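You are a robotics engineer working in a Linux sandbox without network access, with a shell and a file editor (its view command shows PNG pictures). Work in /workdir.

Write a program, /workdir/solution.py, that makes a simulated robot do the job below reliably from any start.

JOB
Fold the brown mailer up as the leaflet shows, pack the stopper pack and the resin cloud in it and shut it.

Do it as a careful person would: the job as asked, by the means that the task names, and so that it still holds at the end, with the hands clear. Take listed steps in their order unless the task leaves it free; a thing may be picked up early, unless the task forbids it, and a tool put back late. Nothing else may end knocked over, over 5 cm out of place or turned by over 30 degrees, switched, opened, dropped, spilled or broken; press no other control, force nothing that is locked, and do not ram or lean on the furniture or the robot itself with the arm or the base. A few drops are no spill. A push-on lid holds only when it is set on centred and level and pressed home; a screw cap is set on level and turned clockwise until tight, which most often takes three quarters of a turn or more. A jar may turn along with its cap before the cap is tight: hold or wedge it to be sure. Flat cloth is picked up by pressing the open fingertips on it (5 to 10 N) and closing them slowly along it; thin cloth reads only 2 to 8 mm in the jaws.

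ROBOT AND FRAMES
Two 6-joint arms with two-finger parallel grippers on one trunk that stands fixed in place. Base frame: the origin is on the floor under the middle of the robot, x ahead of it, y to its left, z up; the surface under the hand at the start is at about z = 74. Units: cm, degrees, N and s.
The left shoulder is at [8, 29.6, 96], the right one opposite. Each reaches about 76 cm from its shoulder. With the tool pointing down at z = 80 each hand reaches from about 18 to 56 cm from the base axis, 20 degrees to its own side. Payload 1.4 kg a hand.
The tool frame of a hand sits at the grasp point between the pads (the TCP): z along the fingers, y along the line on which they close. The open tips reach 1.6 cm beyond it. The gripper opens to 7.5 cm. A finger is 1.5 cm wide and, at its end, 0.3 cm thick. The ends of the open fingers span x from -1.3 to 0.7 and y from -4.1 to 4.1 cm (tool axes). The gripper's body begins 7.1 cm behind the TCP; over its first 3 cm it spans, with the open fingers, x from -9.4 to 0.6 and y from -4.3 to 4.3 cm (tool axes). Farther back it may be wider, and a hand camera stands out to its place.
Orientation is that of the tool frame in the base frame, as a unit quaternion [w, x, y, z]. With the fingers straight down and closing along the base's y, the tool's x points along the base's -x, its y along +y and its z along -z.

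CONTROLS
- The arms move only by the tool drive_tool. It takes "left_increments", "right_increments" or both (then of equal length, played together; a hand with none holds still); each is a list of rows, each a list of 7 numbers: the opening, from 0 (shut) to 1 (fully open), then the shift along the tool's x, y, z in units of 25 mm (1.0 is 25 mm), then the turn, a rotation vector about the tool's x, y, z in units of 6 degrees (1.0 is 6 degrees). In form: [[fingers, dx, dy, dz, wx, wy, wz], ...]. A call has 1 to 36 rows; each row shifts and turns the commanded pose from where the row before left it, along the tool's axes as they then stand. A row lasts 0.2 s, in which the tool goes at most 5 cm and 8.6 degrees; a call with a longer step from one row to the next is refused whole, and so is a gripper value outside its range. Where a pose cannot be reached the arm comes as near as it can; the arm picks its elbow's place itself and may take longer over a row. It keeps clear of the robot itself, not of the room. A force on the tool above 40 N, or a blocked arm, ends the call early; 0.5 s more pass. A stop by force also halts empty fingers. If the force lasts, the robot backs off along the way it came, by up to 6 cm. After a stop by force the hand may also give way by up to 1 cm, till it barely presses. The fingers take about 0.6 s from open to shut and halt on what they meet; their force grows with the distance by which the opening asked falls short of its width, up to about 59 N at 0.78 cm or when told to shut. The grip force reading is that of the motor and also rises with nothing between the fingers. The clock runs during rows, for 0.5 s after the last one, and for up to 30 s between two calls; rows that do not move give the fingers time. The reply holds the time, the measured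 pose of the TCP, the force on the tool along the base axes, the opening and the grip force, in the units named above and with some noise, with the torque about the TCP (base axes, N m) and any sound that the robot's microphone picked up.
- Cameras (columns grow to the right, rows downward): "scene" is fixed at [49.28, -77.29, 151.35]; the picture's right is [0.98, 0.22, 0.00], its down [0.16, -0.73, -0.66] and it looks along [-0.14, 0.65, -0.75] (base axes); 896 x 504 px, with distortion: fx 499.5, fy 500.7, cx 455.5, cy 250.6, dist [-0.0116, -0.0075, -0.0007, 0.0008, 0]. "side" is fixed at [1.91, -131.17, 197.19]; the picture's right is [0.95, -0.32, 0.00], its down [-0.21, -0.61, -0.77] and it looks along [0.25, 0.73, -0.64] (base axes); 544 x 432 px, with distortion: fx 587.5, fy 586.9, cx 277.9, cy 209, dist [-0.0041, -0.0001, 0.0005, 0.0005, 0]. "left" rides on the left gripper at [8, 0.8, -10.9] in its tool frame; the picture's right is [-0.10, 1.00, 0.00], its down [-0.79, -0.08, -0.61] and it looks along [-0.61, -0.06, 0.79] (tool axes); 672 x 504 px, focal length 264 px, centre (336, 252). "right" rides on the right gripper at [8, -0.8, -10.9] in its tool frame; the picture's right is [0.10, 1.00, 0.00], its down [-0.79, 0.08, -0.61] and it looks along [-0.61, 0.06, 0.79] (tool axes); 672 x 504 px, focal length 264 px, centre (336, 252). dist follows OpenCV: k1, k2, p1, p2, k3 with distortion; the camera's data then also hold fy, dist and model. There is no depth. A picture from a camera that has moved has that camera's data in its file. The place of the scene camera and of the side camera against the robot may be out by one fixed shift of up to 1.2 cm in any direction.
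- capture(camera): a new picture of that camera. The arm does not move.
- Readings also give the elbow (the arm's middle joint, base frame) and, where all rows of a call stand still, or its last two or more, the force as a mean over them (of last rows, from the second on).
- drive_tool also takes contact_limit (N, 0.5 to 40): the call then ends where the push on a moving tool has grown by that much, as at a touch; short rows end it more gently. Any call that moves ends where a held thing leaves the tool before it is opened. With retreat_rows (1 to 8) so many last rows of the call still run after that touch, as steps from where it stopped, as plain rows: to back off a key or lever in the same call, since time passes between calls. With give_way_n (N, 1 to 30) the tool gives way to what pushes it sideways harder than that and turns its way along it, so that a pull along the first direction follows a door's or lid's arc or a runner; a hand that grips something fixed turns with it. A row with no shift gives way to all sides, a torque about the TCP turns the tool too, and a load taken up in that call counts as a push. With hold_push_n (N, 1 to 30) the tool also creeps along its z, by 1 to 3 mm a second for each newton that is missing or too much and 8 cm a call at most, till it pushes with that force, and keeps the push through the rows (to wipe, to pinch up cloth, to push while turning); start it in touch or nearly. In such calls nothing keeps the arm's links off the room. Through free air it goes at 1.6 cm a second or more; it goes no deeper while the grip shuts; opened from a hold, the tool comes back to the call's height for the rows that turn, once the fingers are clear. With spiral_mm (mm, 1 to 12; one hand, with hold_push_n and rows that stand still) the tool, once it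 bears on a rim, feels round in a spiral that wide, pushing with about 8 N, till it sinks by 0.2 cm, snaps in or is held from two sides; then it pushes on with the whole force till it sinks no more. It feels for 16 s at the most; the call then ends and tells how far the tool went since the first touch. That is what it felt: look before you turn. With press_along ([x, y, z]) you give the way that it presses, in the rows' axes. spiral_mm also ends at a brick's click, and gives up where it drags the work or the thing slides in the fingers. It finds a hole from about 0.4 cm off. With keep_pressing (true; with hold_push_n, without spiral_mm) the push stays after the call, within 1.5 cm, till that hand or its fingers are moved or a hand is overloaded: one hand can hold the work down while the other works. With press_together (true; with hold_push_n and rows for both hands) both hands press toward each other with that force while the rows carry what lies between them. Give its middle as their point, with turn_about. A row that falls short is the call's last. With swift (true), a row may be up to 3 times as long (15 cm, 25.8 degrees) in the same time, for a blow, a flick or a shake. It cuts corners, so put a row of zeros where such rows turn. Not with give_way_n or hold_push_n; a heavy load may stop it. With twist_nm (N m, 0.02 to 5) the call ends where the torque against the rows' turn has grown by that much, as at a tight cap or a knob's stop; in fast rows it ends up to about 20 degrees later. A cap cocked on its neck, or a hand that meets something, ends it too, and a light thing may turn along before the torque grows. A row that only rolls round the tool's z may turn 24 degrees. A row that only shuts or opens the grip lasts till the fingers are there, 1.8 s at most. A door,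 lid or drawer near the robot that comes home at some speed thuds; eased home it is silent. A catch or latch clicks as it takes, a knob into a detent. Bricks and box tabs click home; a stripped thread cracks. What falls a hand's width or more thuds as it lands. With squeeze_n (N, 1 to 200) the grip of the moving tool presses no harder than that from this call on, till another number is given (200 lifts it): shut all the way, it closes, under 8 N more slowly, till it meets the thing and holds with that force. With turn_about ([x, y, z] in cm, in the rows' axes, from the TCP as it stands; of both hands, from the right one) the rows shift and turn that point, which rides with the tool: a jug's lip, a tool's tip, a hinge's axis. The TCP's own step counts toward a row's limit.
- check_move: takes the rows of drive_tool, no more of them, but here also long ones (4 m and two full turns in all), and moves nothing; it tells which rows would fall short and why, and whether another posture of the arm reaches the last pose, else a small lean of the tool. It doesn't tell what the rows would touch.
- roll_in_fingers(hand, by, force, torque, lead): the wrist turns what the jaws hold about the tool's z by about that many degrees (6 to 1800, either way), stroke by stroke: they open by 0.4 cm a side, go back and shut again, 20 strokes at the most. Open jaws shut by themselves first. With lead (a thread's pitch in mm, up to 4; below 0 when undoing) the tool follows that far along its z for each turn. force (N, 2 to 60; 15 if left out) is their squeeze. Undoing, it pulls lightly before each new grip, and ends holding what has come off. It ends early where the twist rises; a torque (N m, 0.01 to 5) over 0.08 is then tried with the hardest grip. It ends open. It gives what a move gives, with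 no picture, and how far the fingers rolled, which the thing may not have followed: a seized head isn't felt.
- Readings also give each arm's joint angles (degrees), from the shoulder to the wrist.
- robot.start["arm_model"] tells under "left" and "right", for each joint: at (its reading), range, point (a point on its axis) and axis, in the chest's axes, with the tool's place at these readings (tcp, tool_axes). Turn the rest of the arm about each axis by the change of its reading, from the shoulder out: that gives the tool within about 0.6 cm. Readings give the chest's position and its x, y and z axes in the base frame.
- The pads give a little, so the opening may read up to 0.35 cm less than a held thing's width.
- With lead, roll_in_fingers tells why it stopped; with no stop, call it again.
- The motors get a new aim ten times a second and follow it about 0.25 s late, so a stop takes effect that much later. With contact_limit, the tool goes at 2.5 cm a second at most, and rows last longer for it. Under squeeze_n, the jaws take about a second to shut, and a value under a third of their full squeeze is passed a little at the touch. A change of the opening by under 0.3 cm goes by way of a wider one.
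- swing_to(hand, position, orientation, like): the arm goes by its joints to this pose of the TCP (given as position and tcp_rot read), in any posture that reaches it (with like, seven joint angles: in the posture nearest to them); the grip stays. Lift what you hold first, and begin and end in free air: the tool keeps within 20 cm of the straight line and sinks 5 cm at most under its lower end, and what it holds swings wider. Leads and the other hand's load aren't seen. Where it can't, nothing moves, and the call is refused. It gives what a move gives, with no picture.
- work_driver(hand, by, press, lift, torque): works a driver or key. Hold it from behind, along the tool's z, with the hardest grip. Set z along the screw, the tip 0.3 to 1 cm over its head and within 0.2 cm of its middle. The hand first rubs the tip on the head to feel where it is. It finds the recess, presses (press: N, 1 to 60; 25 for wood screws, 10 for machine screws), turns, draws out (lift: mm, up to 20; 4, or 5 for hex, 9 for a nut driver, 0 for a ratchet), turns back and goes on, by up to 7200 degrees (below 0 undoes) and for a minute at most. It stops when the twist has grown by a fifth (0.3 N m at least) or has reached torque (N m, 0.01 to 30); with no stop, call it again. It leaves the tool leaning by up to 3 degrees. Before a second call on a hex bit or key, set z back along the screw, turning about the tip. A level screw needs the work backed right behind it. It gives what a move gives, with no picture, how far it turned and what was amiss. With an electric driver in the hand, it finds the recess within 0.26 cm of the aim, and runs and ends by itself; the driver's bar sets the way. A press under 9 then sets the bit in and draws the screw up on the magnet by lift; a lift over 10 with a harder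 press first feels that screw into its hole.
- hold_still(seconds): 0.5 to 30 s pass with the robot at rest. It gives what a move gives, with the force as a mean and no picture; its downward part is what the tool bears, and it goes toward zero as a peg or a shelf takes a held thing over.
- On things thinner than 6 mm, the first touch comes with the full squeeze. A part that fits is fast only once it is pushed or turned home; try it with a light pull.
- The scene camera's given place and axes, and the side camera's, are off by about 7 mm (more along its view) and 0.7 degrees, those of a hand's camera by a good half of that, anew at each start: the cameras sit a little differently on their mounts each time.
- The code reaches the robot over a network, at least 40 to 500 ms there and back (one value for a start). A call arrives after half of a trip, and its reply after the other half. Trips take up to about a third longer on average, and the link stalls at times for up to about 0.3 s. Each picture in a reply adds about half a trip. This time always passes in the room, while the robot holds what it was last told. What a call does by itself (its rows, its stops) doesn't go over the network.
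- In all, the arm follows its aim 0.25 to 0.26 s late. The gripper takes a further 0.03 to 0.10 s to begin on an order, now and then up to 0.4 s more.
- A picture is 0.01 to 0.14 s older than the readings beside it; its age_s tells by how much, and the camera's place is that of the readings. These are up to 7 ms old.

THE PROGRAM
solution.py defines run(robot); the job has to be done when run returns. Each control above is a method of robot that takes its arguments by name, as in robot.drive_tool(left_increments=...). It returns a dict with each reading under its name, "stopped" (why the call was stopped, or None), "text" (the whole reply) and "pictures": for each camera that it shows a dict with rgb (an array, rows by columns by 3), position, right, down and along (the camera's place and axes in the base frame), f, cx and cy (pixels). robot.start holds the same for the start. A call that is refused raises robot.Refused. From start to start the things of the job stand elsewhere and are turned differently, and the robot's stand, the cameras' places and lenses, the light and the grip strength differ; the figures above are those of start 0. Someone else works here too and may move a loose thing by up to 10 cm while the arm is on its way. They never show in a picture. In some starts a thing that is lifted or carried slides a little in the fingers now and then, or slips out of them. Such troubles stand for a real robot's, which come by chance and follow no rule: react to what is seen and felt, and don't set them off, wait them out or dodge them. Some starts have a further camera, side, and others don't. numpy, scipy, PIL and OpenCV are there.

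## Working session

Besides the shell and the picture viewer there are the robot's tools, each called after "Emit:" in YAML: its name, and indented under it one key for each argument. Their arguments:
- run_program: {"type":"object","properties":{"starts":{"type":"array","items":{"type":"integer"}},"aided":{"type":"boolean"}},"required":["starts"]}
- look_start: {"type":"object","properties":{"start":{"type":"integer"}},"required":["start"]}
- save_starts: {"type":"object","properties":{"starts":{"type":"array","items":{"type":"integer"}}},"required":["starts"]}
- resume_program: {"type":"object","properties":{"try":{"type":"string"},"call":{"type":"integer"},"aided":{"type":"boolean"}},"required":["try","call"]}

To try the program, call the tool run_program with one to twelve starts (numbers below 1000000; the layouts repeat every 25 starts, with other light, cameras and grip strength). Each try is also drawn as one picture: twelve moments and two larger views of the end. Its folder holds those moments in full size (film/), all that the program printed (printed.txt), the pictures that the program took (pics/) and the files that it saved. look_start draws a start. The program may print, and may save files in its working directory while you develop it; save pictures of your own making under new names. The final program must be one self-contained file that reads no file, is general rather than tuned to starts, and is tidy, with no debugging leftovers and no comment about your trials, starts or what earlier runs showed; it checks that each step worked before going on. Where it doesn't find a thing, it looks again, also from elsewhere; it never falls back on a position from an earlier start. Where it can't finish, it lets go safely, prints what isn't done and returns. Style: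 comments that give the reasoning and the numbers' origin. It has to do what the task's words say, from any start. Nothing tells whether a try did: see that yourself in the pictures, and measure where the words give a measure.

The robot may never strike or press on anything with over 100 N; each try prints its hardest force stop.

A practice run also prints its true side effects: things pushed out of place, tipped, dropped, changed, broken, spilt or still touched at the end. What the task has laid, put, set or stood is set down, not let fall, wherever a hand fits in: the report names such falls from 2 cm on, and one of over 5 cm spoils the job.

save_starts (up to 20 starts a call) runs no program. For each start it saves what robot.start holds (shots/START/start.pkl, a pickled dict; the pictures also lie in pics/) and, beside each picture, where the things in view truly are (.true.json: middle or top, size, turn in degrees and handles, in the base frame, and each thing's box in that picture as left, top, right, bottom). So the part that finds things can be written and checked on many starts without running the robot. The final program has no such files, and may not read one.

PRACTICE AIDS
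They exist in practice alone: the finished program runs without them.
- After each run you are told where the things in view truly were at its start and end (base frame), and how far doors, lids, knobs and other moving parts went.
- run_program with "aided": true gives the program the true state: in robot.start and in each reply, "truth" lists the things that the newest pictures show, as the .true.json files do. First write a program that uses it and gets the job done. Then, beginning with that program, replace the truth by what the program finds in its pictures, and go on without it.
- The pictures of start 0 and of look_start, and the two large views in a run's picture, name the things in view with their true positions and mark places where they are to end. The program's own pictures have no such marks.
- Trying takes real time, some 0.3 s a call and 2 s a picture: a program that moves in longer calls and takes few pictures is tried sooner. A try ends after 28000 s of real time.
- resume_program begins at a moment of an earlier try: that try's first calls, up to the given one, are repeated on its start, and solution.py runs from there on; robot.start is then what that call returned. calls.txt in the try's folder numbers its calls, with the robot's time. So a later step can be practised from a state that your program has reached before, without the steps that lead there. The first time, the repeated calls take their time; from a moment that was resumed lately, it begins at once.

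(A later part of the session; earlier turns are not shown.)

```bash
cd /workdir && cat src/b_cam.py src/c_model.py src/d_fit.py src/e_state.py
```

```text
class Picture:
    """A picture with its camera: T is the camera's pose (x right, y down, z along)."""

    def __init__(self, data):
        self.rgb = np.ascontiguousarray(data["rgb"], np.uint8)
        self.h, self.w = self.rgb.shape[:2]
        u, _, vt = np.linalg.svd(np.array([data["right"], data["down"], data["along"]], float).T)
        self.T = pose(data["position"], u @ vt)
        self.f = vec(data["f"], data.get("fy", data["f"]))
        self.c = vec(data["cx"], data["cy"])
        self.dist = np.array(data.get("dist", np.zeros(5)), float)

    def pixels(self, P):
        """Pixels of points given in the camera's frame."""
        z = np.maximum(P[..., 2], 0.5)
        x, y = np.clip(P[..., 0] / z, -20, 20), np.clip(P[..., 1] / z, -20, 20)
        if self.dist.any():
            k1, k2, p1, p2, k3 = self.dist
            r2 = np.minimum(x * x + y * y, 2.0)
            k = 1 + r2 * (k1 + r2 * (k2 + r2 * k3))
            x, y = (x * k + 2 * p1 * x * y + p2 * (r2 + 2 * x * x),
                    y * k + p1 * (r2 + 2 * y * y) + 2 * p2 * x * y)
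        return np.stack([x, y], -1) * self.f + self.c - 0.5

    def project(self, P, T=None):
        return self.pixels(apply(inv(self.T if T is None else T), P))


BOARD = 0.3


def build_panels():
    """The blank lying flat: u to its right, v toward the lid, origin under the floor's middle.

    name -> (parent, point on the crease, way the panel sticks out, outline, free edges)."""
    def mirrored(half):
        return half + [(-u, v) for u, v in half[::-1]]

    def both_ends(half):
        return half + [(u, -v) for u, v in half[::-1]]

    notch = [(1.05 * cosd(a), -11.4 + 1.05 * sind(a)) for a in (0, 36, 72)]
    corner = [(5.2 + 2 * cosd(a), 25.0 + 2 * sind(a)) for a in (0, 30, 60, 90)]
    panels = {
        "floor": (None, (0, 0), (0, 1), mirrored([(8.84, -5.15), (8.84, 5.15)]), []),
        "front": ("floor", (0, -5.15), (0, -1), mirrored([(8.6, -5.15), (8.6, -11.4)] + notch), range(1, 8)),
        "back": ("floor", (0, 5.15), (0, 1), mirrored([(8.6, 5.15), (8.6, 11.45)]), []),
        "lid": ("back", (0, 11.45), (0, 1), mirrored([(7.7, 11.45), (7.7, 21.43)]), []),
        "tuck": ("lid", (0, 21.43), (0, 1), mirrored([(7.2, 21.43)] + corner), range(9)),
    }
    ear = [(8.5, 5.32), (12.7, 5.32), (13.0, 5.7), (13.0, 9.8), (10.6, 11.0), (8.5, 11.12)]
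    wing = [(7.7, 11.6), (8.6, 11.7), (10.0, 12.4), (11.5, 13.8), (12.9, 15.9), (12.9, 18.8), (7.7, 20.9)]
    for side, s in (("L", -1), ("R", 1)):
        for name, parent, outline, free in (
                ("front_ear", "front", [(u, -v) for u, v in ear], range(5)),
                ("back_ear", "back", ear, range(5)),
                ("wing", "lid", wing, range(6)),
                ("outer", "floor", both_ends([(8.84, 5.15), (15.14, 5.15)]), (0, 2)),
                ("top", "outer" + side, both_ends([(15.14, 4.8), (15.81, 4.8)]), (0, 2)),
                ("inner", "top" + side, both_ends([(15.81, 4.77), (21.9, 4.5)]), range(3))):
            panels[name + side] = (parent, (s * outline[0][0], 0), (s, 0), [(s * u, v) for u, v in outline], free)
    return {name: (parent, vec(*at, BOARD / 2), vec(*out, 0), np.array(outline, float), list(free))
            for name, (parent, at, out, outline, free) in panels.items()}


PANELS = build_panels()
CREASES = list(PANELS)[1:]


def panel_poses(angles):
    """For each panel the motion from its flat place to its folded one (box frame)."""
    poses = {}
    for name, (parent, at, out, _, _) in PANELS.items():
        if parent is None:
            poses[name] = np.eye(4)
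        else:
            R = rot((out[1], -out[0], 0), angles.get(name, 0.0))
            poses[name] = poses[parent] @ pose(at - R @ at, R)
    return poses


def edge_samples(name, spacing=0.45):
    """Points along a panel's outline, their outward normals, and whether they are on a cut edge."""
    outline, free = PANELS[name][3:]
    following = np.roll(outline, -1, 0)
    turn = np.sign(np.sum(outline[:, 0] * following[:, 1] - outline[:, 1] * following[:, 0]))
    pts, normals, cut = [], [], []
    for i, (a, b) in enumerate(zip(outline, following)):
        n = int(np.linalg.norm(b - a) / spacing)
        d = unit(b - a)
        for k in range(n):
            pts.append((*(a + (b - a) * (k + 0.5) / n), BOARD / 2))
            normals.append((turn * d[1], -turn * d[0], 0))
            cut.append(i in free)
    return np.array(pts), np.array(normals), np.array(cut)


EDGES = {name: edge_samples(name) for name in PANELS}


def block(xs, ys, zs):
    return np.array([(x, y, z) for x in xs for y in ys for z in zs], float)


# A finger's cross sections from the tip back (tool z, least x, greatest x, thickness).
FINGER = [(1.6, -0.5, 0.5, 0.3), (-1.0, -2.9, 0.6, 0.85), (-3.0, -5.1, 0.7, 1.9),
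          (-4.3, -9.3, 0.7, 2.9), (-6.5, -9.3, 0.7, 2.9)]


def gripper_pieces(gap):
    """Convex pieces of the gripper in the tool frame."""
    pieces = [block((-9.4, 0.7), (-4.5, 4.5), (-8.3, -5.4)), block((-7.4, -1.4), (-3, 3), (-19.5, -8.3))]
    for s in (-1, 1):
        rings = [block((x0, x1), (s * gap / 2, s * (gap / 2 + t)), (z,)) for z, x0, x1, t in FINGER]
        pieces += [np.vstack(pair) for pair in zip(rings, rings[1:])]
    return pieces


def arm_capsules(hand, T):
    """The arm's links, wrist motors and camera as (end, end, radius) in the base frame."""
    _, P, A = arm_chain(hand, joints_for(hand, T)[0])
    lift = np.cross(unit(P[3] - P[2]), A[2])
    return [(P[1], P[2], 4.0), (P[2], P[2] + 5.5 * lift, 4.5), (P[2] + 5.5 * lift, P[3], 3.8),
            (P[3], P[4] + 6 * A[4], 3.8), (P[4] + 3 * A[4], P[4] + 7 * A[4], 3.6),
            (*apply(T, [(-4.4, 0, -9), (-4.4, 0, -17)]), 3.3),
            (*apply(T, [(-1.5, 0, -11.8), (8, 0, -11.8)]), 0.8),
            (*apply(T, [(8.4, -0.8, -11.8), (8.4, 0.8, -11.8)]), 1.8)]


def segment_gaps(A, B):
    """Least distances between two lists of capsules, as a table."""
    s = np.linspace(0, 1, 9)[:, None, None]
    a0, a1, ra = (np.array(c) for c in zip(*A))
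    b0, b1, rb = (np.array(c) for c in zip(*B))
    p = (a0 + s * (a1 - a0))[:, :, None] - b0
    d = b1 - b0
    t = np.clip((p * d).sum(-1) / (d * d).sum(-1), 0, 1)
    return np.linalg.norm(p - t[..., None] * d, axis=-1).min(0) - ra[:, None] - rb


def hand_capsules(T):
    palm = [(*apply(T, [(x, -3, -6.5), (x, 3, -6.5)]), 2.0) for x in (-7.6, -4.4, -1.2)]
    return palm + [(*apply(T, [(0, 0, 1.0), (x, 0, -4.5)]), 0.7) for x in (0, -6.5)]


def self_clearance(poses):
    """How near the arms come to each other and to the plate that carries them."""
    bodies = [arm_capsules(hand, T) + hand_capsules(T) for hand, T in poses.items()]
    plate = min(np.hypot(max(p[0] - 16.0, 0), max(p[2] - 89.3, 82.0 - p[2], 0)) - r
                for body in bodies for a, b, r in body[2:] for p in (a, (a + b) / 2, b))
    return min(plate, segment_gaps(*bodies).min()) if len(bodies) == 2 else plate


# Where a hand's camera sits on the tool, from the task's figures (mean of the given camera data).
CAMERA_MOUNT = {"left": pose((8.0, 0.78, -10.93), from_rotvec((-28.41, -31.38, 91.76))),
                "right": pose((8.0, -0.78, -10.93), from_rotvec((-30.57, -27.71, 81.14)))}
TIP_MARK = vec(0.42, 0.2, 1.56)  # the corner of a fingertip that ends its outline in the picture


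def log_colours(rgb, blur=0.8):
    return np.log(cv2.GaussianBlur(rgb.astype(np.float32), (0, 0), blur) + 8.0)


def sample(image, uv):
    uv = np.asarray(uv, np.float32)
    flat = uv.reshape(-1, 1, 2) if uv.ndim == 2 else uv
    out = cv2.remap(image, flat, None, cv2.INTER_LINEAR, borderMode=cv2.BORDER_REPLICATE)
    return out[:, 0] if uv.ndim == 2 else out


def fingertip_pixel(pic, guess):
    """End of the dark finger that enters the window round the guess from below, or None."""
    zoom, half = 4, 30
    x0, y0 = np.round(guess).astype(int) - half
    grey = pic.rgb[y0:y0 + 2 * half, x0:x0 + 2 * half, 0].astype(np.float32)
    grey = cv2.resize(cv2.GaussianBlur(grey, (0, 0), 0.5), None, fx=zoom, fy=zoom, interpolation=cv2.INTER_CUBIC)
    light, dark = np.percentile(grey, 60), np.percentile(grey, 2)
    found = None
    for _ in range(2):
        mask = cv2.morphologyEx((grey < 0.55 * light + 0.45 * dark).astype(np.uint8), cv2.MORPH_OPEN,
                                cv2.getStructuringElement(cv2.MORPH_ELLIPSE, (13, 13)))
        labels = cv2.connectedComponents(mask)[1]
        bottom = labels[-1][labels[-1] > 0]
        if not len(bottom):
            return None
        ys, xs = np.nonzero(labels == np.bincount(bottom).argmax())
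        top = ys.min()
        end = ys < top + 3 * zoom
        width = np.count_nonzero(ys == top + 8 * zoom) / zoom
        if top < 6 * zoom or not 7 < width < 16:
            return None
        x = int(xs[end].mean())
        around = grey[top - 5 * zoom:top - 2 * zoom, max(x - 6 * zoom, 0):x + 6 * zoom]
        light, dark = np.median(around), np.median(grey[ys, xs][ys < top + 12 * zoom])
        if light < 1.4 * dark or around.min() < 0.75 * light:
            return None
        found = vec(x0 + (xs[end].mean() + 0.5) / zoom - 0.5, y0 + top / zoom - 0.5)
    return found


def mount_shift(pic, hand, gap):
    """How far the camera sits off its nominal place, from where it sees both open fingertips."""
    marks = np.array([TIP_MARK * (1, s, 1) + (0, s * gap / 2, 0) for s in (-1, 1)])
    seen = [fingertip_pixel(pic, uv) for uv in pic.project(marks, CAMERA_MOUNT[hand])]
    if any(uv is None for uv in seen):
        return None

    def error(shift):
        return (pic.project(marks, pose(shift) @ CAMERA_MOUNT[hand]) - seen).ravel()

    fit = least_squares(error, np.zeros(3))
    return fit.x if np.abs(fit.fun).max() < 2.0 and np.linalg.norm(fit.x) < 1.8 else None


def inside(outline, pts):
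    """Which points lie in a polygon."""
    a, b = outline[:, None], np.roll(outline, -1, 0)[:, None]
    x, y = pts[:, 0], pts[:, 1]
    spans = (a[..., 1] > y) != (b[..., 1] > y)
    cross = a[..., 0] + (y - a[..., 1]) * (b[..., 0] - a[..., 0]) / (b[..., 1] - a[..., 1] + 1e-12)
    return (spans & (x < cross)).sum(0) % 2 == 1


def hidden_by_panels(pts, owners, eye, poses):
    """Which points (box frame) lie behind another panel as seen from the eye."""
    hidden = np.zeros(len(pts), bool)
    for k, name in enumerate(PANELS):
        back = inv(poses[name])
        p, e = apply(back, pts), apply(back, eye)
        hp, he = p[:, 2] - BOARD / 2, e[2] - BOARD / 2
        test = (hp * he < 0) & (np.abs(hp) > 0.2) & (owners != k)
        if test.any():
            hit = p[test] + (e - p[test]) * (hp[test] / (hp[test] - he))[:, None]
            hidden[test] |= inside(PANELS[name][3], hit)
    return hidden


class View:
    """A picture made ready for fitting the mailer's edges; pieces are convex things that hide it."""

    def __init__(self, pic, pieces=()):
        self.pic = pic
        logs = log_colours(pic.rgb)
        # Brightness, and brownness weighted up since shadows leave it alone.
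        self.features = np.dstack([logs.mean(2), 1.5 * (2 * logs[..., 0] - logs[..., 1] - logs[..., 2])])
        self.brown = 0.7
        self.blocked = np.zeros((pic.h, pic.w), np.uint8)
        for piece, margin in pieces:
            P = apply(inv(pic.T), piece)
            if P[:, 2].max() > 1.0:
                hull = cv2.convexHull(pic.pixels(P).astype(np.int32))
                cv2.fillConvexPoly(self.blocked, hull, 1)
                width = 2 * margin * pic.f[0] / max(P[:, 2].mean(), 5.0)
                cv2.polylines(self.blocked, [hull], True, 1, int(width) + 4)

    def shows(self, uv):
        ok = (uv > 4).all(1) & (uv < (self.pic.w - 5, self.pic.h - 5)).all(1)
        at = uv[ok].astype(int)
        ok[ok] = self.blocked[at[:, 1], at[:, 0]] == 0
        return ok

    def visible_edges(self, camera, angles, skip=()):
        """Edge points of the faces turned to the camera (its pose in the box frame)."""
        poses, eye = panel_poses(angles), camera[:3, 3]
        parts = []
        for k, name in enumerate(PANELS):
            if name in skip:
                continue
            pts, normals, cut = EDGES[name]
            to_eye = apply(inv(poses[name]), eye) - pts
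            facing = to_eye[:, 2] / np.linalg.norm(to_eye, axis=1)
            use = cut & (np.abs(facing) > 0.15)
            local = (pts + np.sign(facing)[:, None] * UP * BOARD / 2)[use]
            parts.append((np.full(len(local), k), local, apply(poses[name], local),
                          apply(poses[name], local + 0.1 * normals[use]),
                          apply(poses[name], local + 0.1 * np.cross(UP, normals[use]))))
        owner, local, P, beyond, along = (np.concatenate(a) for a in zip(*parts))
        uv = self.pic.project(P, camera)
        tangent = self.pic.project(along, camera) - uv
        normal = tangent[:, ::-1] * (1, -1) / (np.linalg.norm(tangent, axis=1, keepdims=True) + 1e-9)
        normal *= np.sign(np.sum(normal * (self.pic.project(beyond, camera) - uv), 1))[:, None]
        ok = self.shows(uv) & (apply(inv(camera), P)[:, 2] > 2.0) & ~hidden_by_panels(P, owner, eye, poses)
        return owner[ok], local[ok], uv[ok], normal[ok]

    def edge_scores(self, uv, normal, reach):
        """Along each normal: how much each place looks like the end of an even cardboard face."""
        steps = np.arange(-reach - 7, reach + 8)
        at = uv[:, None] + steps[:, None] * normal[:, None]
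        f = sample(self.features, at)
        n = len(steps)

        def shifted(k):
            return f[:, 7 + k:n - 7 + k]

        step = np.linalg.norm(shifted(1) - shifted(-1) + 0.5 * (shifted(2) - shifted(-2)), axis=2)
        rough = np.linalg.norm(shifted(-6) - shifted(-3), axis=2)
        darker = np.maximum(shifted(-4)[..., 0] - shifted(-1)[..., 0], 0) * (shifted(1)[..., 0] > shifted(-1)[..., 0])
        brown = np.clip((shifted(-3)[..., 1] + shifted(-4)[..., 1]) / 2 / self.brown * 4 - 2.2, 0.02, 1)
        free = sample(self.blocked, at)[:, 7:n - 7] == 0
        return step / (step + 0.25) * np.exp(-(rough / 0.3) ** 2 - (darker / 0.1) ** 2) * brown * free


def nudged(T, x):
    """A pose shifted by x[:3] and turned about its own origin by x[3:6], along the outer axes."""
    return pose(T[:3, 3] + x[:3], from_rotvec(x[3:6]) @ T[:3, :3])


def pose_change(A, B):
    return np.concatenate([B[:3, 3] - A[:3, 3], rotvec(B[:3, :3] @ A[:3, :3].T)])


def fit_edges(view, camera, angles, prior, reaches, start=None, skip=()):
    """Fit a change x (camera pose in the box frame, then crease angles) to the edges in a view.

    Returns x, its covariance, and for each panel how many edge points matched and were expected."""
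    def place(x):
        return nudged(camera, x), {name: angles[name] + d for name, d in zip(CREASES, x[6:])}

    x = np.zeros(len(prior)) if start is None else start.copy()
    info = firm = np.linalg.inv(prior)
    matched, expected = np.zeros(len(PANELS)), np.zeros(len(PANELS))
    for reach in reaches:
        owner, local, uv, normal = view.visible_edges(*place(x), skip)
        if not len(owner):
            break
        scores = view.edge_scores(uv, normal, reach)
        # The three best peaks on each normal stay candidates, placed to a fraction of a pixel.
        before, mid, after = scores[:, :-2], scores[:, 1:-1], scores[:, 2:]
        peaks = np.where((mid >= before) & (mid > after) & (mid > 0.15), mid, 0)
        fine = np.clip((after - before) / (2 * (2 * mid - before - after) + 1e-9), -0.5, 0.5)
        best = np.argsort(-peaks, 1)[:, :3]
        peaks = np.take_along_axis(peaks, best, 1)
        spots = np.take_along_axis(np.arange(1 - reach, reach) + fine, best, 1)

        def offsets(x):
            moved, folded = place(x)
            poses = np.array(list(panel_poses(folded).values()))
            P = np.einsum("nij,nj->ni", poses[owner, :3, :3], local) + poses[owner, :3, 3]
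            return np.sum((view.pic.project(P, moved) - uv) * normal, 1)

        J = np.array([offsets(x + 0.01 * e) / 0.01 for e in np.eye(len(x))]).T
        dx = np.zeros(len(x))
        for scale in np.maximum(reach * vec(0.8, 0.6, 0.45, 0.3, 0.22, 0.15), 1.0):
            w = peaks ** 2 * np.exp(-0.5 * ((spots - (J @ dx)[:, None]) / scale) ** 2)
            total = w.sum(1)
            target = (w * spots).sum(1) / (total + 1e-12)
            # Neighbouring points share their errors, so each counts a sixth.
            weight = total / (total + 0.03) / scale ** 2 / 6
            info = J.T @ (J * weight[:, None]) + firm
            dx = np.linalg.solve(info, J.T @ (weight * target) - firm @ x)
        x = x + dx
        hit = ((np.abs(spots - (J @ dx)[:, None]) < 1.8) & (peaks > 0.2)).any(1)
        matched, expected = np.bincount(owner, hit, len(PANELS)), np.bincount(owner, None, len(PANELS))
    return x, np.linalg.inv(info), dict(zip(PANELS, matched)), dict(zip(PANELS, expected))


TABLE_Z = 74.0
# Spread of an arm's errors: joint zeros (degrees), then the hand's and the base's seat (cm, degrees).
ARM_SPREAD = vec(*[1.3] * 6, 0.15, 0.15, 0.15, 0.5, 0.5, 0.5, 0.25, 0.25, 0.4, 0.4, 0.4, 0.3)
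ARM_PLAY = vec(0.12, 0.12, 0.1, 0.3, 0.3, 0.3)  # what is left from pose to pose (backlash)
FIXED_CAMERA_SPREAD = vec(1.2, 1.2, 1.2, 0.8, 0.8, 0.8)


class Estimate:
    """One Kalman filter over the arms' and cameras' errors and the mailer's pose and creases."""

    def __init__(self):
        spreads = {"left": ARM_SPREAD, "right": ARM_SPREAD, "scene": FIXED_CAMERA_SPREAD,
                   "side": FIXED_CAMERA_SPREAD, "play": ARM_PLAY, "box": vec(2, 2, 0.01, 0.02, 0.02, 4)}
        spreads.update({name: vec(0.1) for name in CREASES})
        self.at, n = {}, 0
        for name, spread in spreads.items():
            self.at[name] = slice(n, n + len(spread))
            n += len(spread)
        self.x = np.zeros(n)
        self.P = np.diag(np.concatenate(list(spreads.values())) ** 2)
        self.mount = dict(CAMERA_MOUNT)

    def assume(self, name, value, spread):
        """Forget what was known of one part and start it afresh."""
        s = self.at[name]
        self.x[s] = value
        self.P[s, :] = self.P[:, s] = 0
        self.P[s, s] = np.diag(np.atleast_1d(spread) ** 2.0)

    def assume_box(self, T, cm, deg):
        self.assume("box", (T[0, 3], T[1, 3], 0, 0, 0, atan2d(T[1, 0], T[0, 0])), (cm, cm, 0.01, 0.02, 0.02, deg))

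    def box(self, x=None):
        b = (self.x if x is None else x)[self.at["box"]]
        return pose(b[:3] + TABLE_Z * UP, rz(b[5]) @ from_rotvec((b[3], b[4], 0)))

    def angles(self):
        return {name: self.x[self.at[name]][0] for name in CREASES}

    def spread(self, name):
        return np.sqrt(np.diag(self.P)[self.at[name]])

    @staticmethod
    def error_model(hand, T):
        """How each of an arm's errors moves the tool at a read pose."""
        _, points, axes = arm_chain(hand, joints_for(hand, T)[0])
        p, R, O = T[:3, 3], T[:3, :3], np.zeros((3, 3))
        joints = np.hstack([np.radians(np.cross(axes, p - points)), axes]).T
        lever = np.radians(np.cross(np.eye(3), p - ARM_BASE[hand])).T
        return np.hstack([joints, np.block([[R, O], [O, R]]), np.block([[np.eye(3), lever], [O, np.eye(3)]])])

    def true_pose(self, hand, read):
        return nudged(read, self.error_model(hand, read) @ self.x[self.at[hand]])

    def read_pose(self, hand, true):
        """The reading at which the tool truly stands at a pose."""
        read = true
        for _ in range(2):
            read = nudged(true, -self.error_model(hand, read) @ self.x[self.at[hand]])
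        return read

    def see(self, name, view, read, least=0.55, tries=None, skip=()):
        """Learn from a view; read is the tool's reading or the fixed camera's given pose.

        tries lists other first guesses ({crease or "box": value}); the best fit is taken.
        Returns per panel the edge points matched and expected, or None if too few match."""
        self.assume("play", 0, ARM_PLAY)
        model = self.error_model(name, read) if name in HANDS else None

        def camera(x):
            if model is None:
                return inv(self.box(x)) @ nudged(read, x[self.at[name]])
            return inv(self.box(x)) @ nudged(read, model @ x[self.at[name]] + x[self.at["play"]]) @ self.mount[name]

        n = len(self.x)
        now = camera(self.x)
        G = np.zeros((6 + len(CREASES), n))
        G[6:, n - len(CREASES):] = np.eye(len(CREASES))
        for part in (name, "play", "box"):
            for i in range(n)[self.at[part]]:
                G[:6, i] = pose_change(now, camera(self.x + 1e-3 * np.eye(n)[i])) / 1e-3
        S = G @ self.P @ G.T + 1e-8 * np.eye(len(G))
        # Search as far along the edges' normals as the present doubt about the pose calls for.
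        doubt = np.sqrt(np.diag(S))
        far = view.pic.f[0] * (doubt[:3].max() / np.linalg.norm(now[:3, 3]) + np.radians(doubt[3:6].max()))
        far = max(far, view.pic.f[0] * np.radians(doubt[6:].max()) * 8 / np.linalg.norm(now[:3, 3]))
        reaches = [r for r in (40, 25, 14) if r < 2.5 * far and (model is not None or r < 20)] + [8, 5, 4, 4]
        best = None
        for guess in tries or [{}]:
            x = self.x.copy()
            for part, value in guess.items():
                x[self.at[part]] = value
            start = np.concatenate([pose_change(now, camera(x)), (x - self.x)[-len(CREASES):]])
            fit = fit_edges(view, now, self.angles(), S, reaches, start, skip)
            matched, expected = sum(fit[2].values()), sum(fit[3].values())
            merit = matched - 0.5 * expected - 0.5 * fit[0] @ np.linalg.solve(S, fit[0])
            if best is None or merit > best[0]:
                best = (merit, matched, expected, fit)
        _, matched, expected, (y, after, *counts) = best
        trace_fit(self, name, view, now, y, matched, expected)  # DEBUG
        if matched < max(25, least * expected):
            return None
        K = self.P @ G.T @ np.linalg.inv(S)
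        step = K @ y
        # A second pass makes up for the curvature of large corrections.
        step = step + K[:, :6] @ (y[:6] - pose_change(now, camera(self.x + step)))
        self.x = self.x + step
        self.P = self.P - K @ (S - after) @ K.T
        self.P = (self.P + self.P.T) / 2
        return counts
```

```bash
cd /workdir && cat exp/dbg.py exp/e1.py exp/e2.py exp/e3.py mk last lg dry mont sm show dev.py
```

```text
# ---- development only
import builtins, pickle, time, copy, os
np.set_printoptions(precision=2,suppress=True,linewidth=200)
class G: dry=False; strict=True; n=0; T={}; seen=set(); log=None; verbose=True; rig=None; pt={}; touch={}
def log(*a):
    if G.log is None: G.log=open('log.txt','w')
    builtins.print(*a,file=G.log,flush=True)
NAMES={'front wall':'front','back wall':'back','lid':'lid','tuck flap':'tuck'}
for _s,_S in (('left','L'),('right','R')):
    for _a,_b in (('front ear','front_ear'),('back ear','back_ear'),('lid wing','wing'),('outer wall','outer'),('wall top','top'),('inner wall','inner')): NAMES[_s+' '+_a]=_b+_S
def _upd(r):
    G.seen=set()
    for t in r.get('truth',[]):
        n=t['name'].replace('brown mailer ',''); n=NAMES.get(n,n); G.T[n]=t; G.seen.add(n)
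class Spy:
    def __init__(s,robot): s._r=robot; s.start=robot.start; s.Refused=robot.Refused; _upd(robot.start)
    def __getattr__(s,name):
        def f(**k):
            r=getattr(s._r,name)(**k); G.n+=1; _upd(r)
            if name=='capture': cv2.imwrite(f"p{G.n:03d}_{k['camera']}.jpg",r['pictures'][k['camera']]['rgb'][:,:,::-1])
            return r
        return f
def true_box():
    m=G.T['brown mailer']; return pose([*m['centre'][:2],74],rz(m['yaw']))
def tell(label='',force=0):
    if G.dry and G.verbose and not force: return
    if 'brown mailer' not in G.T: return log('   ',label)
    m=G.T['brown mailer']
    log('    TRUE',label,m['centre'],m['yaw'],m.get('tilt'),' '.join(f"{n}{'=' if n in G.seen else '?'}{t['now']:.0f}" for n,t in sorted(G.T.items()) if 'now' in t and abs(t['now'])>2.9))
def trace_fit(est,name,view,now,y,m,e):
    cam=nudged(now,y); ang={n:a+d for (n,a),d in zip(est.angles().items(),y[6:])}
    im=np.ascontiguousarray(view.pic.rgb[:,:,::-1])
    for uv in view.visible_edges(cam,ang)[2]: cv2.circle(im,tuple((uv*16).astype(int).tolist()),10,(0,255,0),-1,cv2.LINE_AA,4)
    cv2.imwrite(f'f{G.n:03d}_{name}.jpg',im)
    if G.verbose or m<.7*e: log(G.n,'fit',name,int(m),int(e),y[:6],' '.join(f'{n}={a:.0f}' for n,a in sorted(ang.items()) if abs(a)>.9))
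def trace_plan(rig,rows):
    for h,r in rows.items():
        q,m=min((joints_for(h,T) for T,_ in r),key=lambda a:a[1])
        if m<0: log('!! unreachable',G.n+1,h,round(m,1),q.round())
    n=len(r); c=min(self_clearance({h:rows[h][i][0] if h in rows else rig.command[h] for h in HANDS}) for i in sorted({*range(0,n,3),n-1}))
    if c<1.5: log('!! close',G.n+1,round(c,1))
def trace_move(rig,rows):
    B=rig.est.box()
    with open('moves.pkl','ab') as f: pickle.dump((G.n,dict(rig.command),{k:v for k,v in rig.reply.items() if k not in('pictures','truth')}),f)
    if G.verbose:
        for h in rows:
            pt=G.pt.get(h,TIP); a=apply(inv(B)@rig.where(h),pt)
            log(G.n,h[0],a,'e',a-apply(inv(B)@rig.aim(h),pt),'F',np.round(rig.force(h)@B[:3,:3]).astype(int),'g',rig.reply[h+'_finger_gap'])
        if G.dry: tell(' '.join(f'{k}={v:.0f}' for k,v in G.touch.items()),1)
    for l in rig.reply['text'].split('\n'):
        if not l.startswith(('clock','left_','right_','chest','left joints','right joints','stops so','hardest press')): log(G.n,'  >>',l[:250])
    if G.strict and 'left the tool' not in rig.reply['text'] and (rig.reply['stopped'] or 'out of reach' in rig.reply['text']): raise SystemExit
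def checkpoint(obj,name):
    """save state so that resume_program can go on from this call"""
    rig=getattr(obj,'rig',obj); r=rig.robot; rig.robot=None
    d=dict(rig.__dict__); d['est']=dict(rig.est.__dict__); d.pop('reply'); rig.robot=r
    o={k:v for k,v in obj.__dict__.items() if k not in('rig','est')} if obj is not rig else {}
    pickle.dump((d,o,G.n,G.T),open(f'ck_{name}.pkl','wb')); log('CHECKPOINT',name,'call',G.n,'clock',rig.reply['clock'])
def restore(obj,blob):
    if blob is None: return getattr(obj,'rig',obj).look('scene')
    rig=getattr(obj,'rig',obj); d,o,G.n,T=pickle.loads(blob); d.pop('robot'); rig.est.__dict__.update(d.pop('est')); rig.__dict__.update(d); obj.__dict__.update(o); G.T={**T,**G.T}
DOWN=np.diag([-1.,1,-1])
PARK={'left':pose([24,27,97],ry(-10)@DOWN),'right':pose([24,-30,97],ry(-10)@DOWN)}
def quick_calib(rig,n=5):
    """aided: calibrate on the flat blank"""
    v=G.verbose; G.verbose=False
    rig.est.assume_box(true_box(),1,2); rig.move(PARK,4,8); rig.look('scene'); rig.look('side')
    B=rig.est.box()
    for h in HANDS:
        s=-1 if h=='left' else 1
        for p,t,y,r in (((6,0,14),25,0,0),((10,-6,8),10,15,70),((4,6,8),35,-20,-60),((14,0,8),15,-10,-30),((0,0,7),40,10,30))[:n]:
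            p=apply(B,(s*p[0],p[1],p[2])); d=p-ARM_BASE[h]
            rig.move({h:tip_at(p,rz(atan2d(d[1],d[0]))@ry(-t)@rx(s*y)@rz(s*r)@DOWN)},4,8); rig.look(h)
        rig.move({h:PARK[h]},4,8)
    G.verbose=v; log('box',rig.est.x[rig.est.at['box']],[len(s) for s in rig.shifts.values()]); tell()
def run(robot):
    rig=Rig(Spy(robot)); j=Folder(rig); restore(j,BLOB); h='right'; G.strict=False
    upright = facing(lean(90, 28), (0, -1, 0))
    def at(z,roll,u=8.05,gap=None):
        gap=gap or .95+(6.4-z)*sind(-roll)
        point = TIP + (0, -gap / 2 * np.sign(upright[0, 1]), 0); G.pt[h]=point
        return j.put(h, tip_at((u,-1,z), ry(roll) @ upright, point)), gap
    rig.move({'left':[(None,1.2),j.put('left',j.wall_grip(90,50)),(None,0)]})
    rig.move({h:[at(2.2,-6,7.2,2.2),at(2.0,-8,7.9,1.7)]},.4); tell()
    rig.move({h:(None,0)},settle=4,squeeze_n=25); tell()
    for z,r in ((1.6,-12),(1.3,-16),(1.0,-20),(.8,-24)):
        rig.move({h:at(z,r)[0]},.3,2); rig.picture(h); tell()
        if 'click' in rig.reply['text']: break
    checkpoint(j,'r')
def run(robot):
    rig=Rig(Spy(robot)); j=Folder(rig); restore(j,BLOB)
    j.take_front('left'); j.carry('left',pose((43,3,74),rz(-105)))
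    j.back_ear('right')
def run(robot):
    rig=Rig(Spy(robot)); restore(rig,BLOB); h='left'; G.verbose=False
    d=unit((34,-25,0)); s=np.cross(UP,d)
    def low(T,gap):
        P=np.vstack(gripper_pieces(gap)+[block((6.8,10),(-2.2,2.2),(-13.4,-10.2))]); z=apply(T,P)[:,2]; return z.min(),P[z.argmin()]
    def R(kind,t):
        z=-UP*cosd(t)-s*sind(t)
        return facing(z,{'side':-d,'flip':-s,'cam':s,'diag':-d+s/cosd(t),'fdiag':-d-s/cosd(t)}[kind])
    for kind,t,gap in (('side',0,0),('side',40,0),('side',60,0),('side',70,0),('side',78,0),('side',78,7.5),('side',70,7.5),('side',60,7.5),('fdiag',50,7.5),('flip',30,0),('flip',40,0),('flip',50,0),('side',0,0),('cam',40,0),('cam',55,0),('cam',65,0)):
        T=tip_at((40,2,74.3),R(kind,t)); z,P=low(T,gap); T=pose((74.3-z)*UP)@T
        rig.move({h:[(pose(4*UP)@T,gap),pose(.6*UP)@T]},3)
        for k in range(8):
            rig.move({h:pose((-.2-.5*k)*UP)@T},.3); e=rig.where(h)[2,3]-rig.aim(h)[2,3]
            if (e>.3 and rig.force(h)[2]>9) or G.dry: break
        W=rig.where(h); log(kind,t,gap,'model low',round(low(W,gap)[0]-74.3,2),P,'tip',round(apply(W,TIP)[2]-74.3,2),'down',-W[2,:3],'F',rig.force(h)[2])
        rig.move({h:pose(5*UP)@T})
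#!/bin/bash
# mk exp.py [checkpoint.pkl]
cd /workdir; cat src/*.py exp/dbg.py > solution.py
if [ -n "$2" ]; then python3 -c "print('BLOB='+repr(open('$2','rb').read()))" >> solution.py; else echo BLOB=None >> solution.py; fi
cat $1 >> solution.py; python3 -m py_compile solution.py
#!/bin/bash
ls -d /workdir/runs/* | tail -${1:-1} | head -1
#!/usr/bin/env python3
# compact log of the last run; creases only where they changed
import sys,re,glob
f=(sys.argv[1] if len(sys.argv)>1 else sorted(glob.glob('/workdir/runs/*'))[-1])+'/log.txt'; old={}; out=''
for l in open(f):
    l=re.sub(r' +',' ',re.sub(r'\[ +','[',l.strip())).replace('_ear','E'); l=re.sub(r'(fit \w+ \d+ \d+) \[.*?\]',r'\1',l)
    if l.startswith('TRUE'):
        def keep(m):
            k,v=m[1],int(m[3])
            if abs(v-old.get(k,0))<2: return ''
            old[k]=v; return m[0]
        out+=' |'+re.sub(r' (\w+)([=?])(-?\d+)',keep,l[4:])
    else: out+='\n'+l[:200]
print(out)
#!/usr/bin/env python3
# kinematic dry run of solution.py: prints reach / clearance warnings only
import os,sys,pickle,numpy as np
os.chdir('/workdir/v'); ns={}; exec(compile(open('/workdir/solution.py').read(),'solution.py','exec'),ns); globals().update(ns)
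class Fake:
    Refused=RuntimeError
    def __init__(s):
        d=pickle.loads(BLOB)[0]; s.T=dict(d['command']); s.g=dict(d['gap']); s.t=0; s.start=s.reply()
    def reply(s):
        r={'stopped':None,'text':os.environ.get('TXT','clock click'),'clock':s.t}
        for h in HANDS:
            x,y,z,w=Rotation.from_matrix(s.T[h][:3,:3]).as_quat()
            r.update({h+'_position':s.T[h][:3,3].copy(),h+'_tcp_rot':[w,x,y,z],h+'_force':[0,0,0],h+'_wrist_torque':[0,0,0],h+'_finger_gap':s.g[h],h+'_grip_force':0})
        return r
    def drive_tool(s,**k):
        for h in HANDS:
            for row in k.get(h+'_increments',[]):
                row=np.array(row); s.g[h]=row[0]*7.5; s.T[h]=s.T[h]@pose(row[1:4]*2.5,from_rotvec(row[4:]*6))
        s.t+=.5+.2*max(len(k.get(h+'_increments',[])) for h in HANDS)
        return s.reply()
    def hold_still(s,seconds): return s.reply()
    def swing_to(s,hand,position,orientation):
        s.T[hand]=tool_pose({hand+'_position':position,hand+'_tcp_rot':orientation},hand); return s.reply()
Rig.look=lambda *a,**k:True; Rig.picture=lambda *a,**k:None
ns['log']=lambda *a: print(*a) if (str(a[0]).startswith('!!') or len(sys.argv)>1) else None
G.dry=True
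f=Fake(); run(f); print('dry ok',round(f.t),'s',G.n,'calls')
#!/usr/bin/env python3
# mont out cols width files...
import sys,cv2,numpy as np,os
out,cols,w=sys.argv[1],int(sys.argv[2]),int(sys.argv[3])
ims=[]
for f in sys.argv[4:]:
    i=cv2.imread(f)
    if os.environ.get('CROP') and i.shape[1]>700:
        x0,y0,x1,y1=map(int,os.environ['CROP'].split(','));i=i[y0:y1,x0:x1]
    g=float(os.environ.get('G',0.8)); i=(255*(i/255.)**g).astype(np.uint8)
    i=cv2.resize(i,(w,int(i.shape[0]*w/i.shape[1])),interpolation=cv2.INTER_AREA if w<i.shape[1] else cv2.INTER_CUBIC); cv2.putText(i,os.path.basename(f)[:-4],(5,18),0,.55,(0,255,255),1); ims.append(i)
rows=[]
for k in range(0,len(ims),cols):
    r=ims[k:k+cols];h=max(i.shape[0] for i in r)
    r=[np.pad(i,((0,h-i.shape[0]),(0,0),(0,0))) for i in r]+[np.zeros((h,w,3),np.uint8)]*(cols-len(r)); rows.append(np.hstack(r))
cv2.imwrite(out,np.vstack(rows))
#!/bin/bash
# compact local sim; H=L hides contacts of that hand's fingers
./sim "$@" | grep -v '^[0-9]* [lr] ' | sed "s/${H:-X}f[-+][012]:[a-zA-Z_]*=[0-9]*//g; s/  */ /g; s/_ear/E/g; s/TRUE//; s/, 7[45]\.[0-9]\]/]/" | uniq | cut -c1-190
#!/usr/bin/env python3
# show az,el[,scale,u,v,z] call[.share] ... : frames of the local model
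import sys,pickle,numpy as np,cv2
from scipy.spatial import ConvexHull
geo,fr,O=pickle.load(open('/workdir/v/frames.pkl','rb'))
ims=[];W,H=330,260
hull={i:ConvexHull(V).simplices for i,_,V in geo}
c,s=np.cos(np.radians(O['yaw'])),np.sin(np.radians(O['yaw'])); RB=np.array([[c,-s,0],[s,c,0],[0,0,1]])
for a in sys.argv[1:]:
    if ',' in a:
        p=list(map(float,a.split(','))); az,el,k,*ctr=p+[0,0,8,0,0,8][len(p):]; az,el=np.radians([az,el])
        d=np.array([np.cos(el)*np.cos(az),np.cos(el)*np.sin(az),-np.sin(el)]); r=np.array([np.sin(az),-np.cos(az),0]); C=np.array([r,np.cross(d,r),d]); continue
    n=int(float(a)); F=[x for x in fr if x[0]==n]; _,xp,xm=F[int((float(a)-n)*len(F)) if '.' in a else -1]
    im=np.full((H,W,3),235,np.uint8); Z=np.full((H,W),1e9); ID=np.zeros((H,W),np.uint8); yy,xx=np.mgrid[:H,:W]
    for i,name,V in geo:
        P=(((V@xm[i].reshape(3,3).T+xp[i])-(O['x'],O['y'],74))@RB-ctr)@C.T*k+(W/2,H/2,0)
        col=np.array({'L':(200,120,90),'R':(90,170,90)}.get(name[0],(170,60,130) if name in('pack','cloud') else (70,130,230) if 'ear' in name or 'wing' in name else (120,170,210)))
        for t in hull[i]:
            T=P[t]; nn=np.cross(T[1]-T[0],T[2]-T[0]); nn/=np.linalg.norm(nn)+1e-12
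            if abs(nn[2])<.03: continue
            m=np.zeros((H,W),np.uint8); cv2.fillConvexPoly(m,(T[:,:2]*16).astype(np.int32),1,8,4); m=m>0
            z=np.clip(T[0,2]-(nn[0]*(xx[m]-T[0,0])+nn[1]*(yy[m]-T[0,1]))/nn[2],T[:,2].min(),T[:,2].max()); b=z<Z[m]; m[m]=b; Z[m]=z[b]; ID[m]=i+1
            im[m]=col*(.5+.5*abs(nn@(.3,.5,.81)))
    im[(ID!=np.roll(ID,1,0))|(ID!=np.roll(ID,1,1))]//=2
    cv2.putText(im,a,(4,14),0,.45,(0,0,0)); im[:,0]=im[0]=0; ims.append(im)
n=min(len(ims),3); ims+=[ims[0]*0]*(-len(ims)%n)
cv2.imwrite('/workdir/v/a.png',np.vstack([np.hstack(ims[i:i+n]) for i in range(0,len(ims),n)]))
import glob,pickle,sys,json,time
for f in sorted(glob.glob('/workdir/src/*.py')): exec(compile(open(f).read(),f,'exec'))
np.set_printoptions(precision=2,suppress=True,linewidth=200)
def load(f): return pickle.load(open(f,'rb'))
def draw(view,cam,angles,label='',scale=1):
    im=(255*(view.pic.rgb[:,:,::-1]/255)**.8).astype(np.uint8)
    im=cv2.resize(im,None,fx=scale,fy=scale,interpolation=cv2.INTER_CUBIC)
    for uv in view.visible_edges(cam,angles)[2]: cv2.circle(im,tuple((((uv+.5)*scale-.5)*16).astype(int).tolist()),14,(0,255,0),-1,cv2.LINE_AA,4)
    cv2.putText(im,label,(5,18),0,.55,(0,255,255)); return im
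def grid(ims,cols,w=None,f='v/a.jpg'):
    if w: ims=[cv2.resize(i,(w,i.shape[0]*w//i.shape[1]),interpolation=cv2.INTER_AREA) for i in ims]
    h=max(i.shape[0] for i in ims); ims=[np.pad(i,((0,h-i.shape[0]),(0,0),(0,0))) for i in ims]
    ims+= [ims[0]*0]*(-len(ims)%cols)
    cv2.imwrite(f,np.vstack([np.hstack(ims[i:i+cols]) for i in range(0,len(ims),cols)]))
def moves(run):
    out=[]
    with open(run+'/moves.pkl','rb') as f:
        while True:
            try: out.append(pickle.load(f))
            except EOFError: return out
def lowest(h,T,gap=1):
    return min(min(min(a[2],b[2])-r for a,b,r in arm_capsules(h,T)),min(apply(T,P[P[:,2]<0])[:,2].min() for P in gripper_pieces(gap)))-74
def chk(h,T,gap=1):
    q,m=joints_for(h,T); return f"{m:4.0f}/{self_clearance({h:T}):3.0f}/{lowest(h,T,gap):4.1f}"
MU=np.diag([-1.,1,1,1]); MY=np.diag([1.,-1,1,1])
def sd(h,T): return T if h=='right' else MU@T@MY
PL=[(40,0,-90),(44,0,-90),(48,0,-90),(44,7,-90),(46,14,-90),(44,16,-75),(42,20,-65),(44,0,-80),(44,0,-100)]
def table(label,Ts,gap=1,places=None):
    "Ts: right-hand poses in box frame; prints room/plate clearance per placement for both hands"
    s=''
    for h in HANDS:
        s+=' '+h[0]+':'
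        lo=99
        for x,y,a in places or PL:
            B=pose((x,y,74),rz(a)); W=[B@sd(h,T) for T in Ts]
            s+=f" {min(joints_for(h,T)[1] for T in W):3.0f}/{min(9,min(self_clearance({h:T}) for T in W)):<2.0f}"; lo=min(lo,min(lowest(h,T,gap) for T in W))
    print(f'{label:14s}',s,f'low {lo:.1f}')
def fmap(jobs,yaws,xs=(38,42,46,50),ys=(-6,0,6,12,18)):
    "jobs: [(hand,[T..])]; prints least joint room (plate clearance x5) per placement"
    print('      '+' | '.join(f'yaw {a}'.ljust(4*len(ys)) for a in yaws)); print('  y   '+' | '.join(''.join(f'{y:4d}' for y in ys) for a in yaws))
    for x in xs:
        print(f'x {x}  '+' | '.join(''.join(f"{min(min(joints_for(h,W)[1],5*self_clearance({h:W})) for h,Ts in jobs for W in [pose((x,y,74),rz(a))@sd(h,T) for T in Ts]):4.0f}" for y in ys) for a in yaws))
from scipy.spatial import ConvexHull
import functools,itertools
def _pp(n):
    ol=PANELS[n][3]; g=np.array([(x,y,.15) for x in np.arange(ol[:,0].min(),ol[:,0].max(),.9) for y in np.arange(ol[:,1].min(),ol[:,1].max(),.9)])
    return np.vstack([g[inside(ol,g)],EDGES[n][0],np.c_[ol,np.full(len(ol),.15)]])
PP={n:_pp(n) for n in PANELS}
@functools.lru_cache(None)
def hulls(gap):
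    P=gripper_pieces(gap); P=[block((-9.4,.6),(-4.3,4.3),(-10,-7.1)),P[1],block((6.8,10),(-2.2,2.2),(-13.4,-10.2)),block((-1.5,7),(-.8,.8),(-12.6,-11))]+P[2:]
    names=['palm','motor','cam','rod']+[f'f{s}{i}' for s in '-+' for i in range(4)]
    return [(n,p,np.unique(ConvexHull(p).equations.round(5),axis=0)) for n,p in zip(names,P)]
def cloud(angles):
    ps=panel_poses(angles); return np.vstack([apply(ps[n],PP[n]) for n in PANELS]),np.concatenate([[n]*len(PP[n]) for n in PANELS])
def clear(T,gap,cl,work=(),B=None,hand='right'):
    "least clearance of the tool (box frame) to panels / table; fingers may touch panels in work"
    P,own=cl; Q=apply(inv(T),P); w=np.isin(own,work); best=(9,'')
    for n,V,E in hulls(gap):
        d=(Q@E[:,:3].T+E[:,3]).max(1)-.15
        if n[-1]=='0': continue
        if n[0]=='f': d=np.where(w,9,d)
        i=d.argmin(); best=min(best,(d[i],n+':'+own[i]),(apply(T,V)[:,2].min(),n+':table'))
    if B is not None:
        W=apply(B,P)
        for k,(a,b,r) in enumerate(arm_capsules(hand,B@T)[2:5]):
            t=np.clip((W-a)@(b-a)/((b-a)@(b-a)),0,1); d=np.linalg.norm(W-a-t[:,None]*(b-a),axis=1)-r; i=d.argmin(); best=min(best,(d[i],f'arm{k}:'+own[i]))
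    return round(best[0],1),best[1]
class G: pt={}
def tell(*a): pass
class Stub:
    "records waypoints only"
    def __init__(s,B,ang,T0={}):
        s.est=Estimate(); s.est.assume_box(B,.1,.1); s.robot=s; s.T=dict(T0); s.room=s.close=99; s.gap={h:0 for h in HANDS}
        for n,a in ang.items(): s.est.assume(n,a,1)
        s.reply={'text':'click','stopped':None,'clock':0,**{h+k:0.25 for h in HANDS for k in ('_grip_force','_finger_gap')}}
    def move(s,paths,*a,**k):
        paths={h:p if isinstance(p,list) else [p] for h,p in paths.items()}
        for i in range(max(map(len,paths.values()))):
            for h,p in paths.items():
                T=p[i] if i<len(p) else None; T=T[0] if isinstance(T,tuple) else T
                if T is not None: s.T[h]=T; s.room=min(s.room,joints_for(h,T)[1])
            s.close=min(s.close,self_clearance(s.T))
        return True
    def aim(s,h): return s.T[h]
    where=aim
    def __getattr__(s,n): return lambda *a,**k:s.reply
def dmap(f,yaws,xs,ys,ang={}):
    print('      '+' | '.join(f'yaw {a}'.ljust(4*len(ys)) for a in yaws)); print('  y   '+' | '.join(''.join(f'{y:4d}' for y in ys) for a in yaws))
    def one(x,y,a):
        r=Stub(pose((x,y,74),rz(a)),ang); f(Folder(r)); return f'{r.room:4.0f}' if r.close>1.5 or r.room<0 else f' c{r.close:<2.0f}'
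    for x in xs: print(f'x {x}  '+' | '.join(''.join(one(x,y,a) for y in ys) for a in yaws))
```

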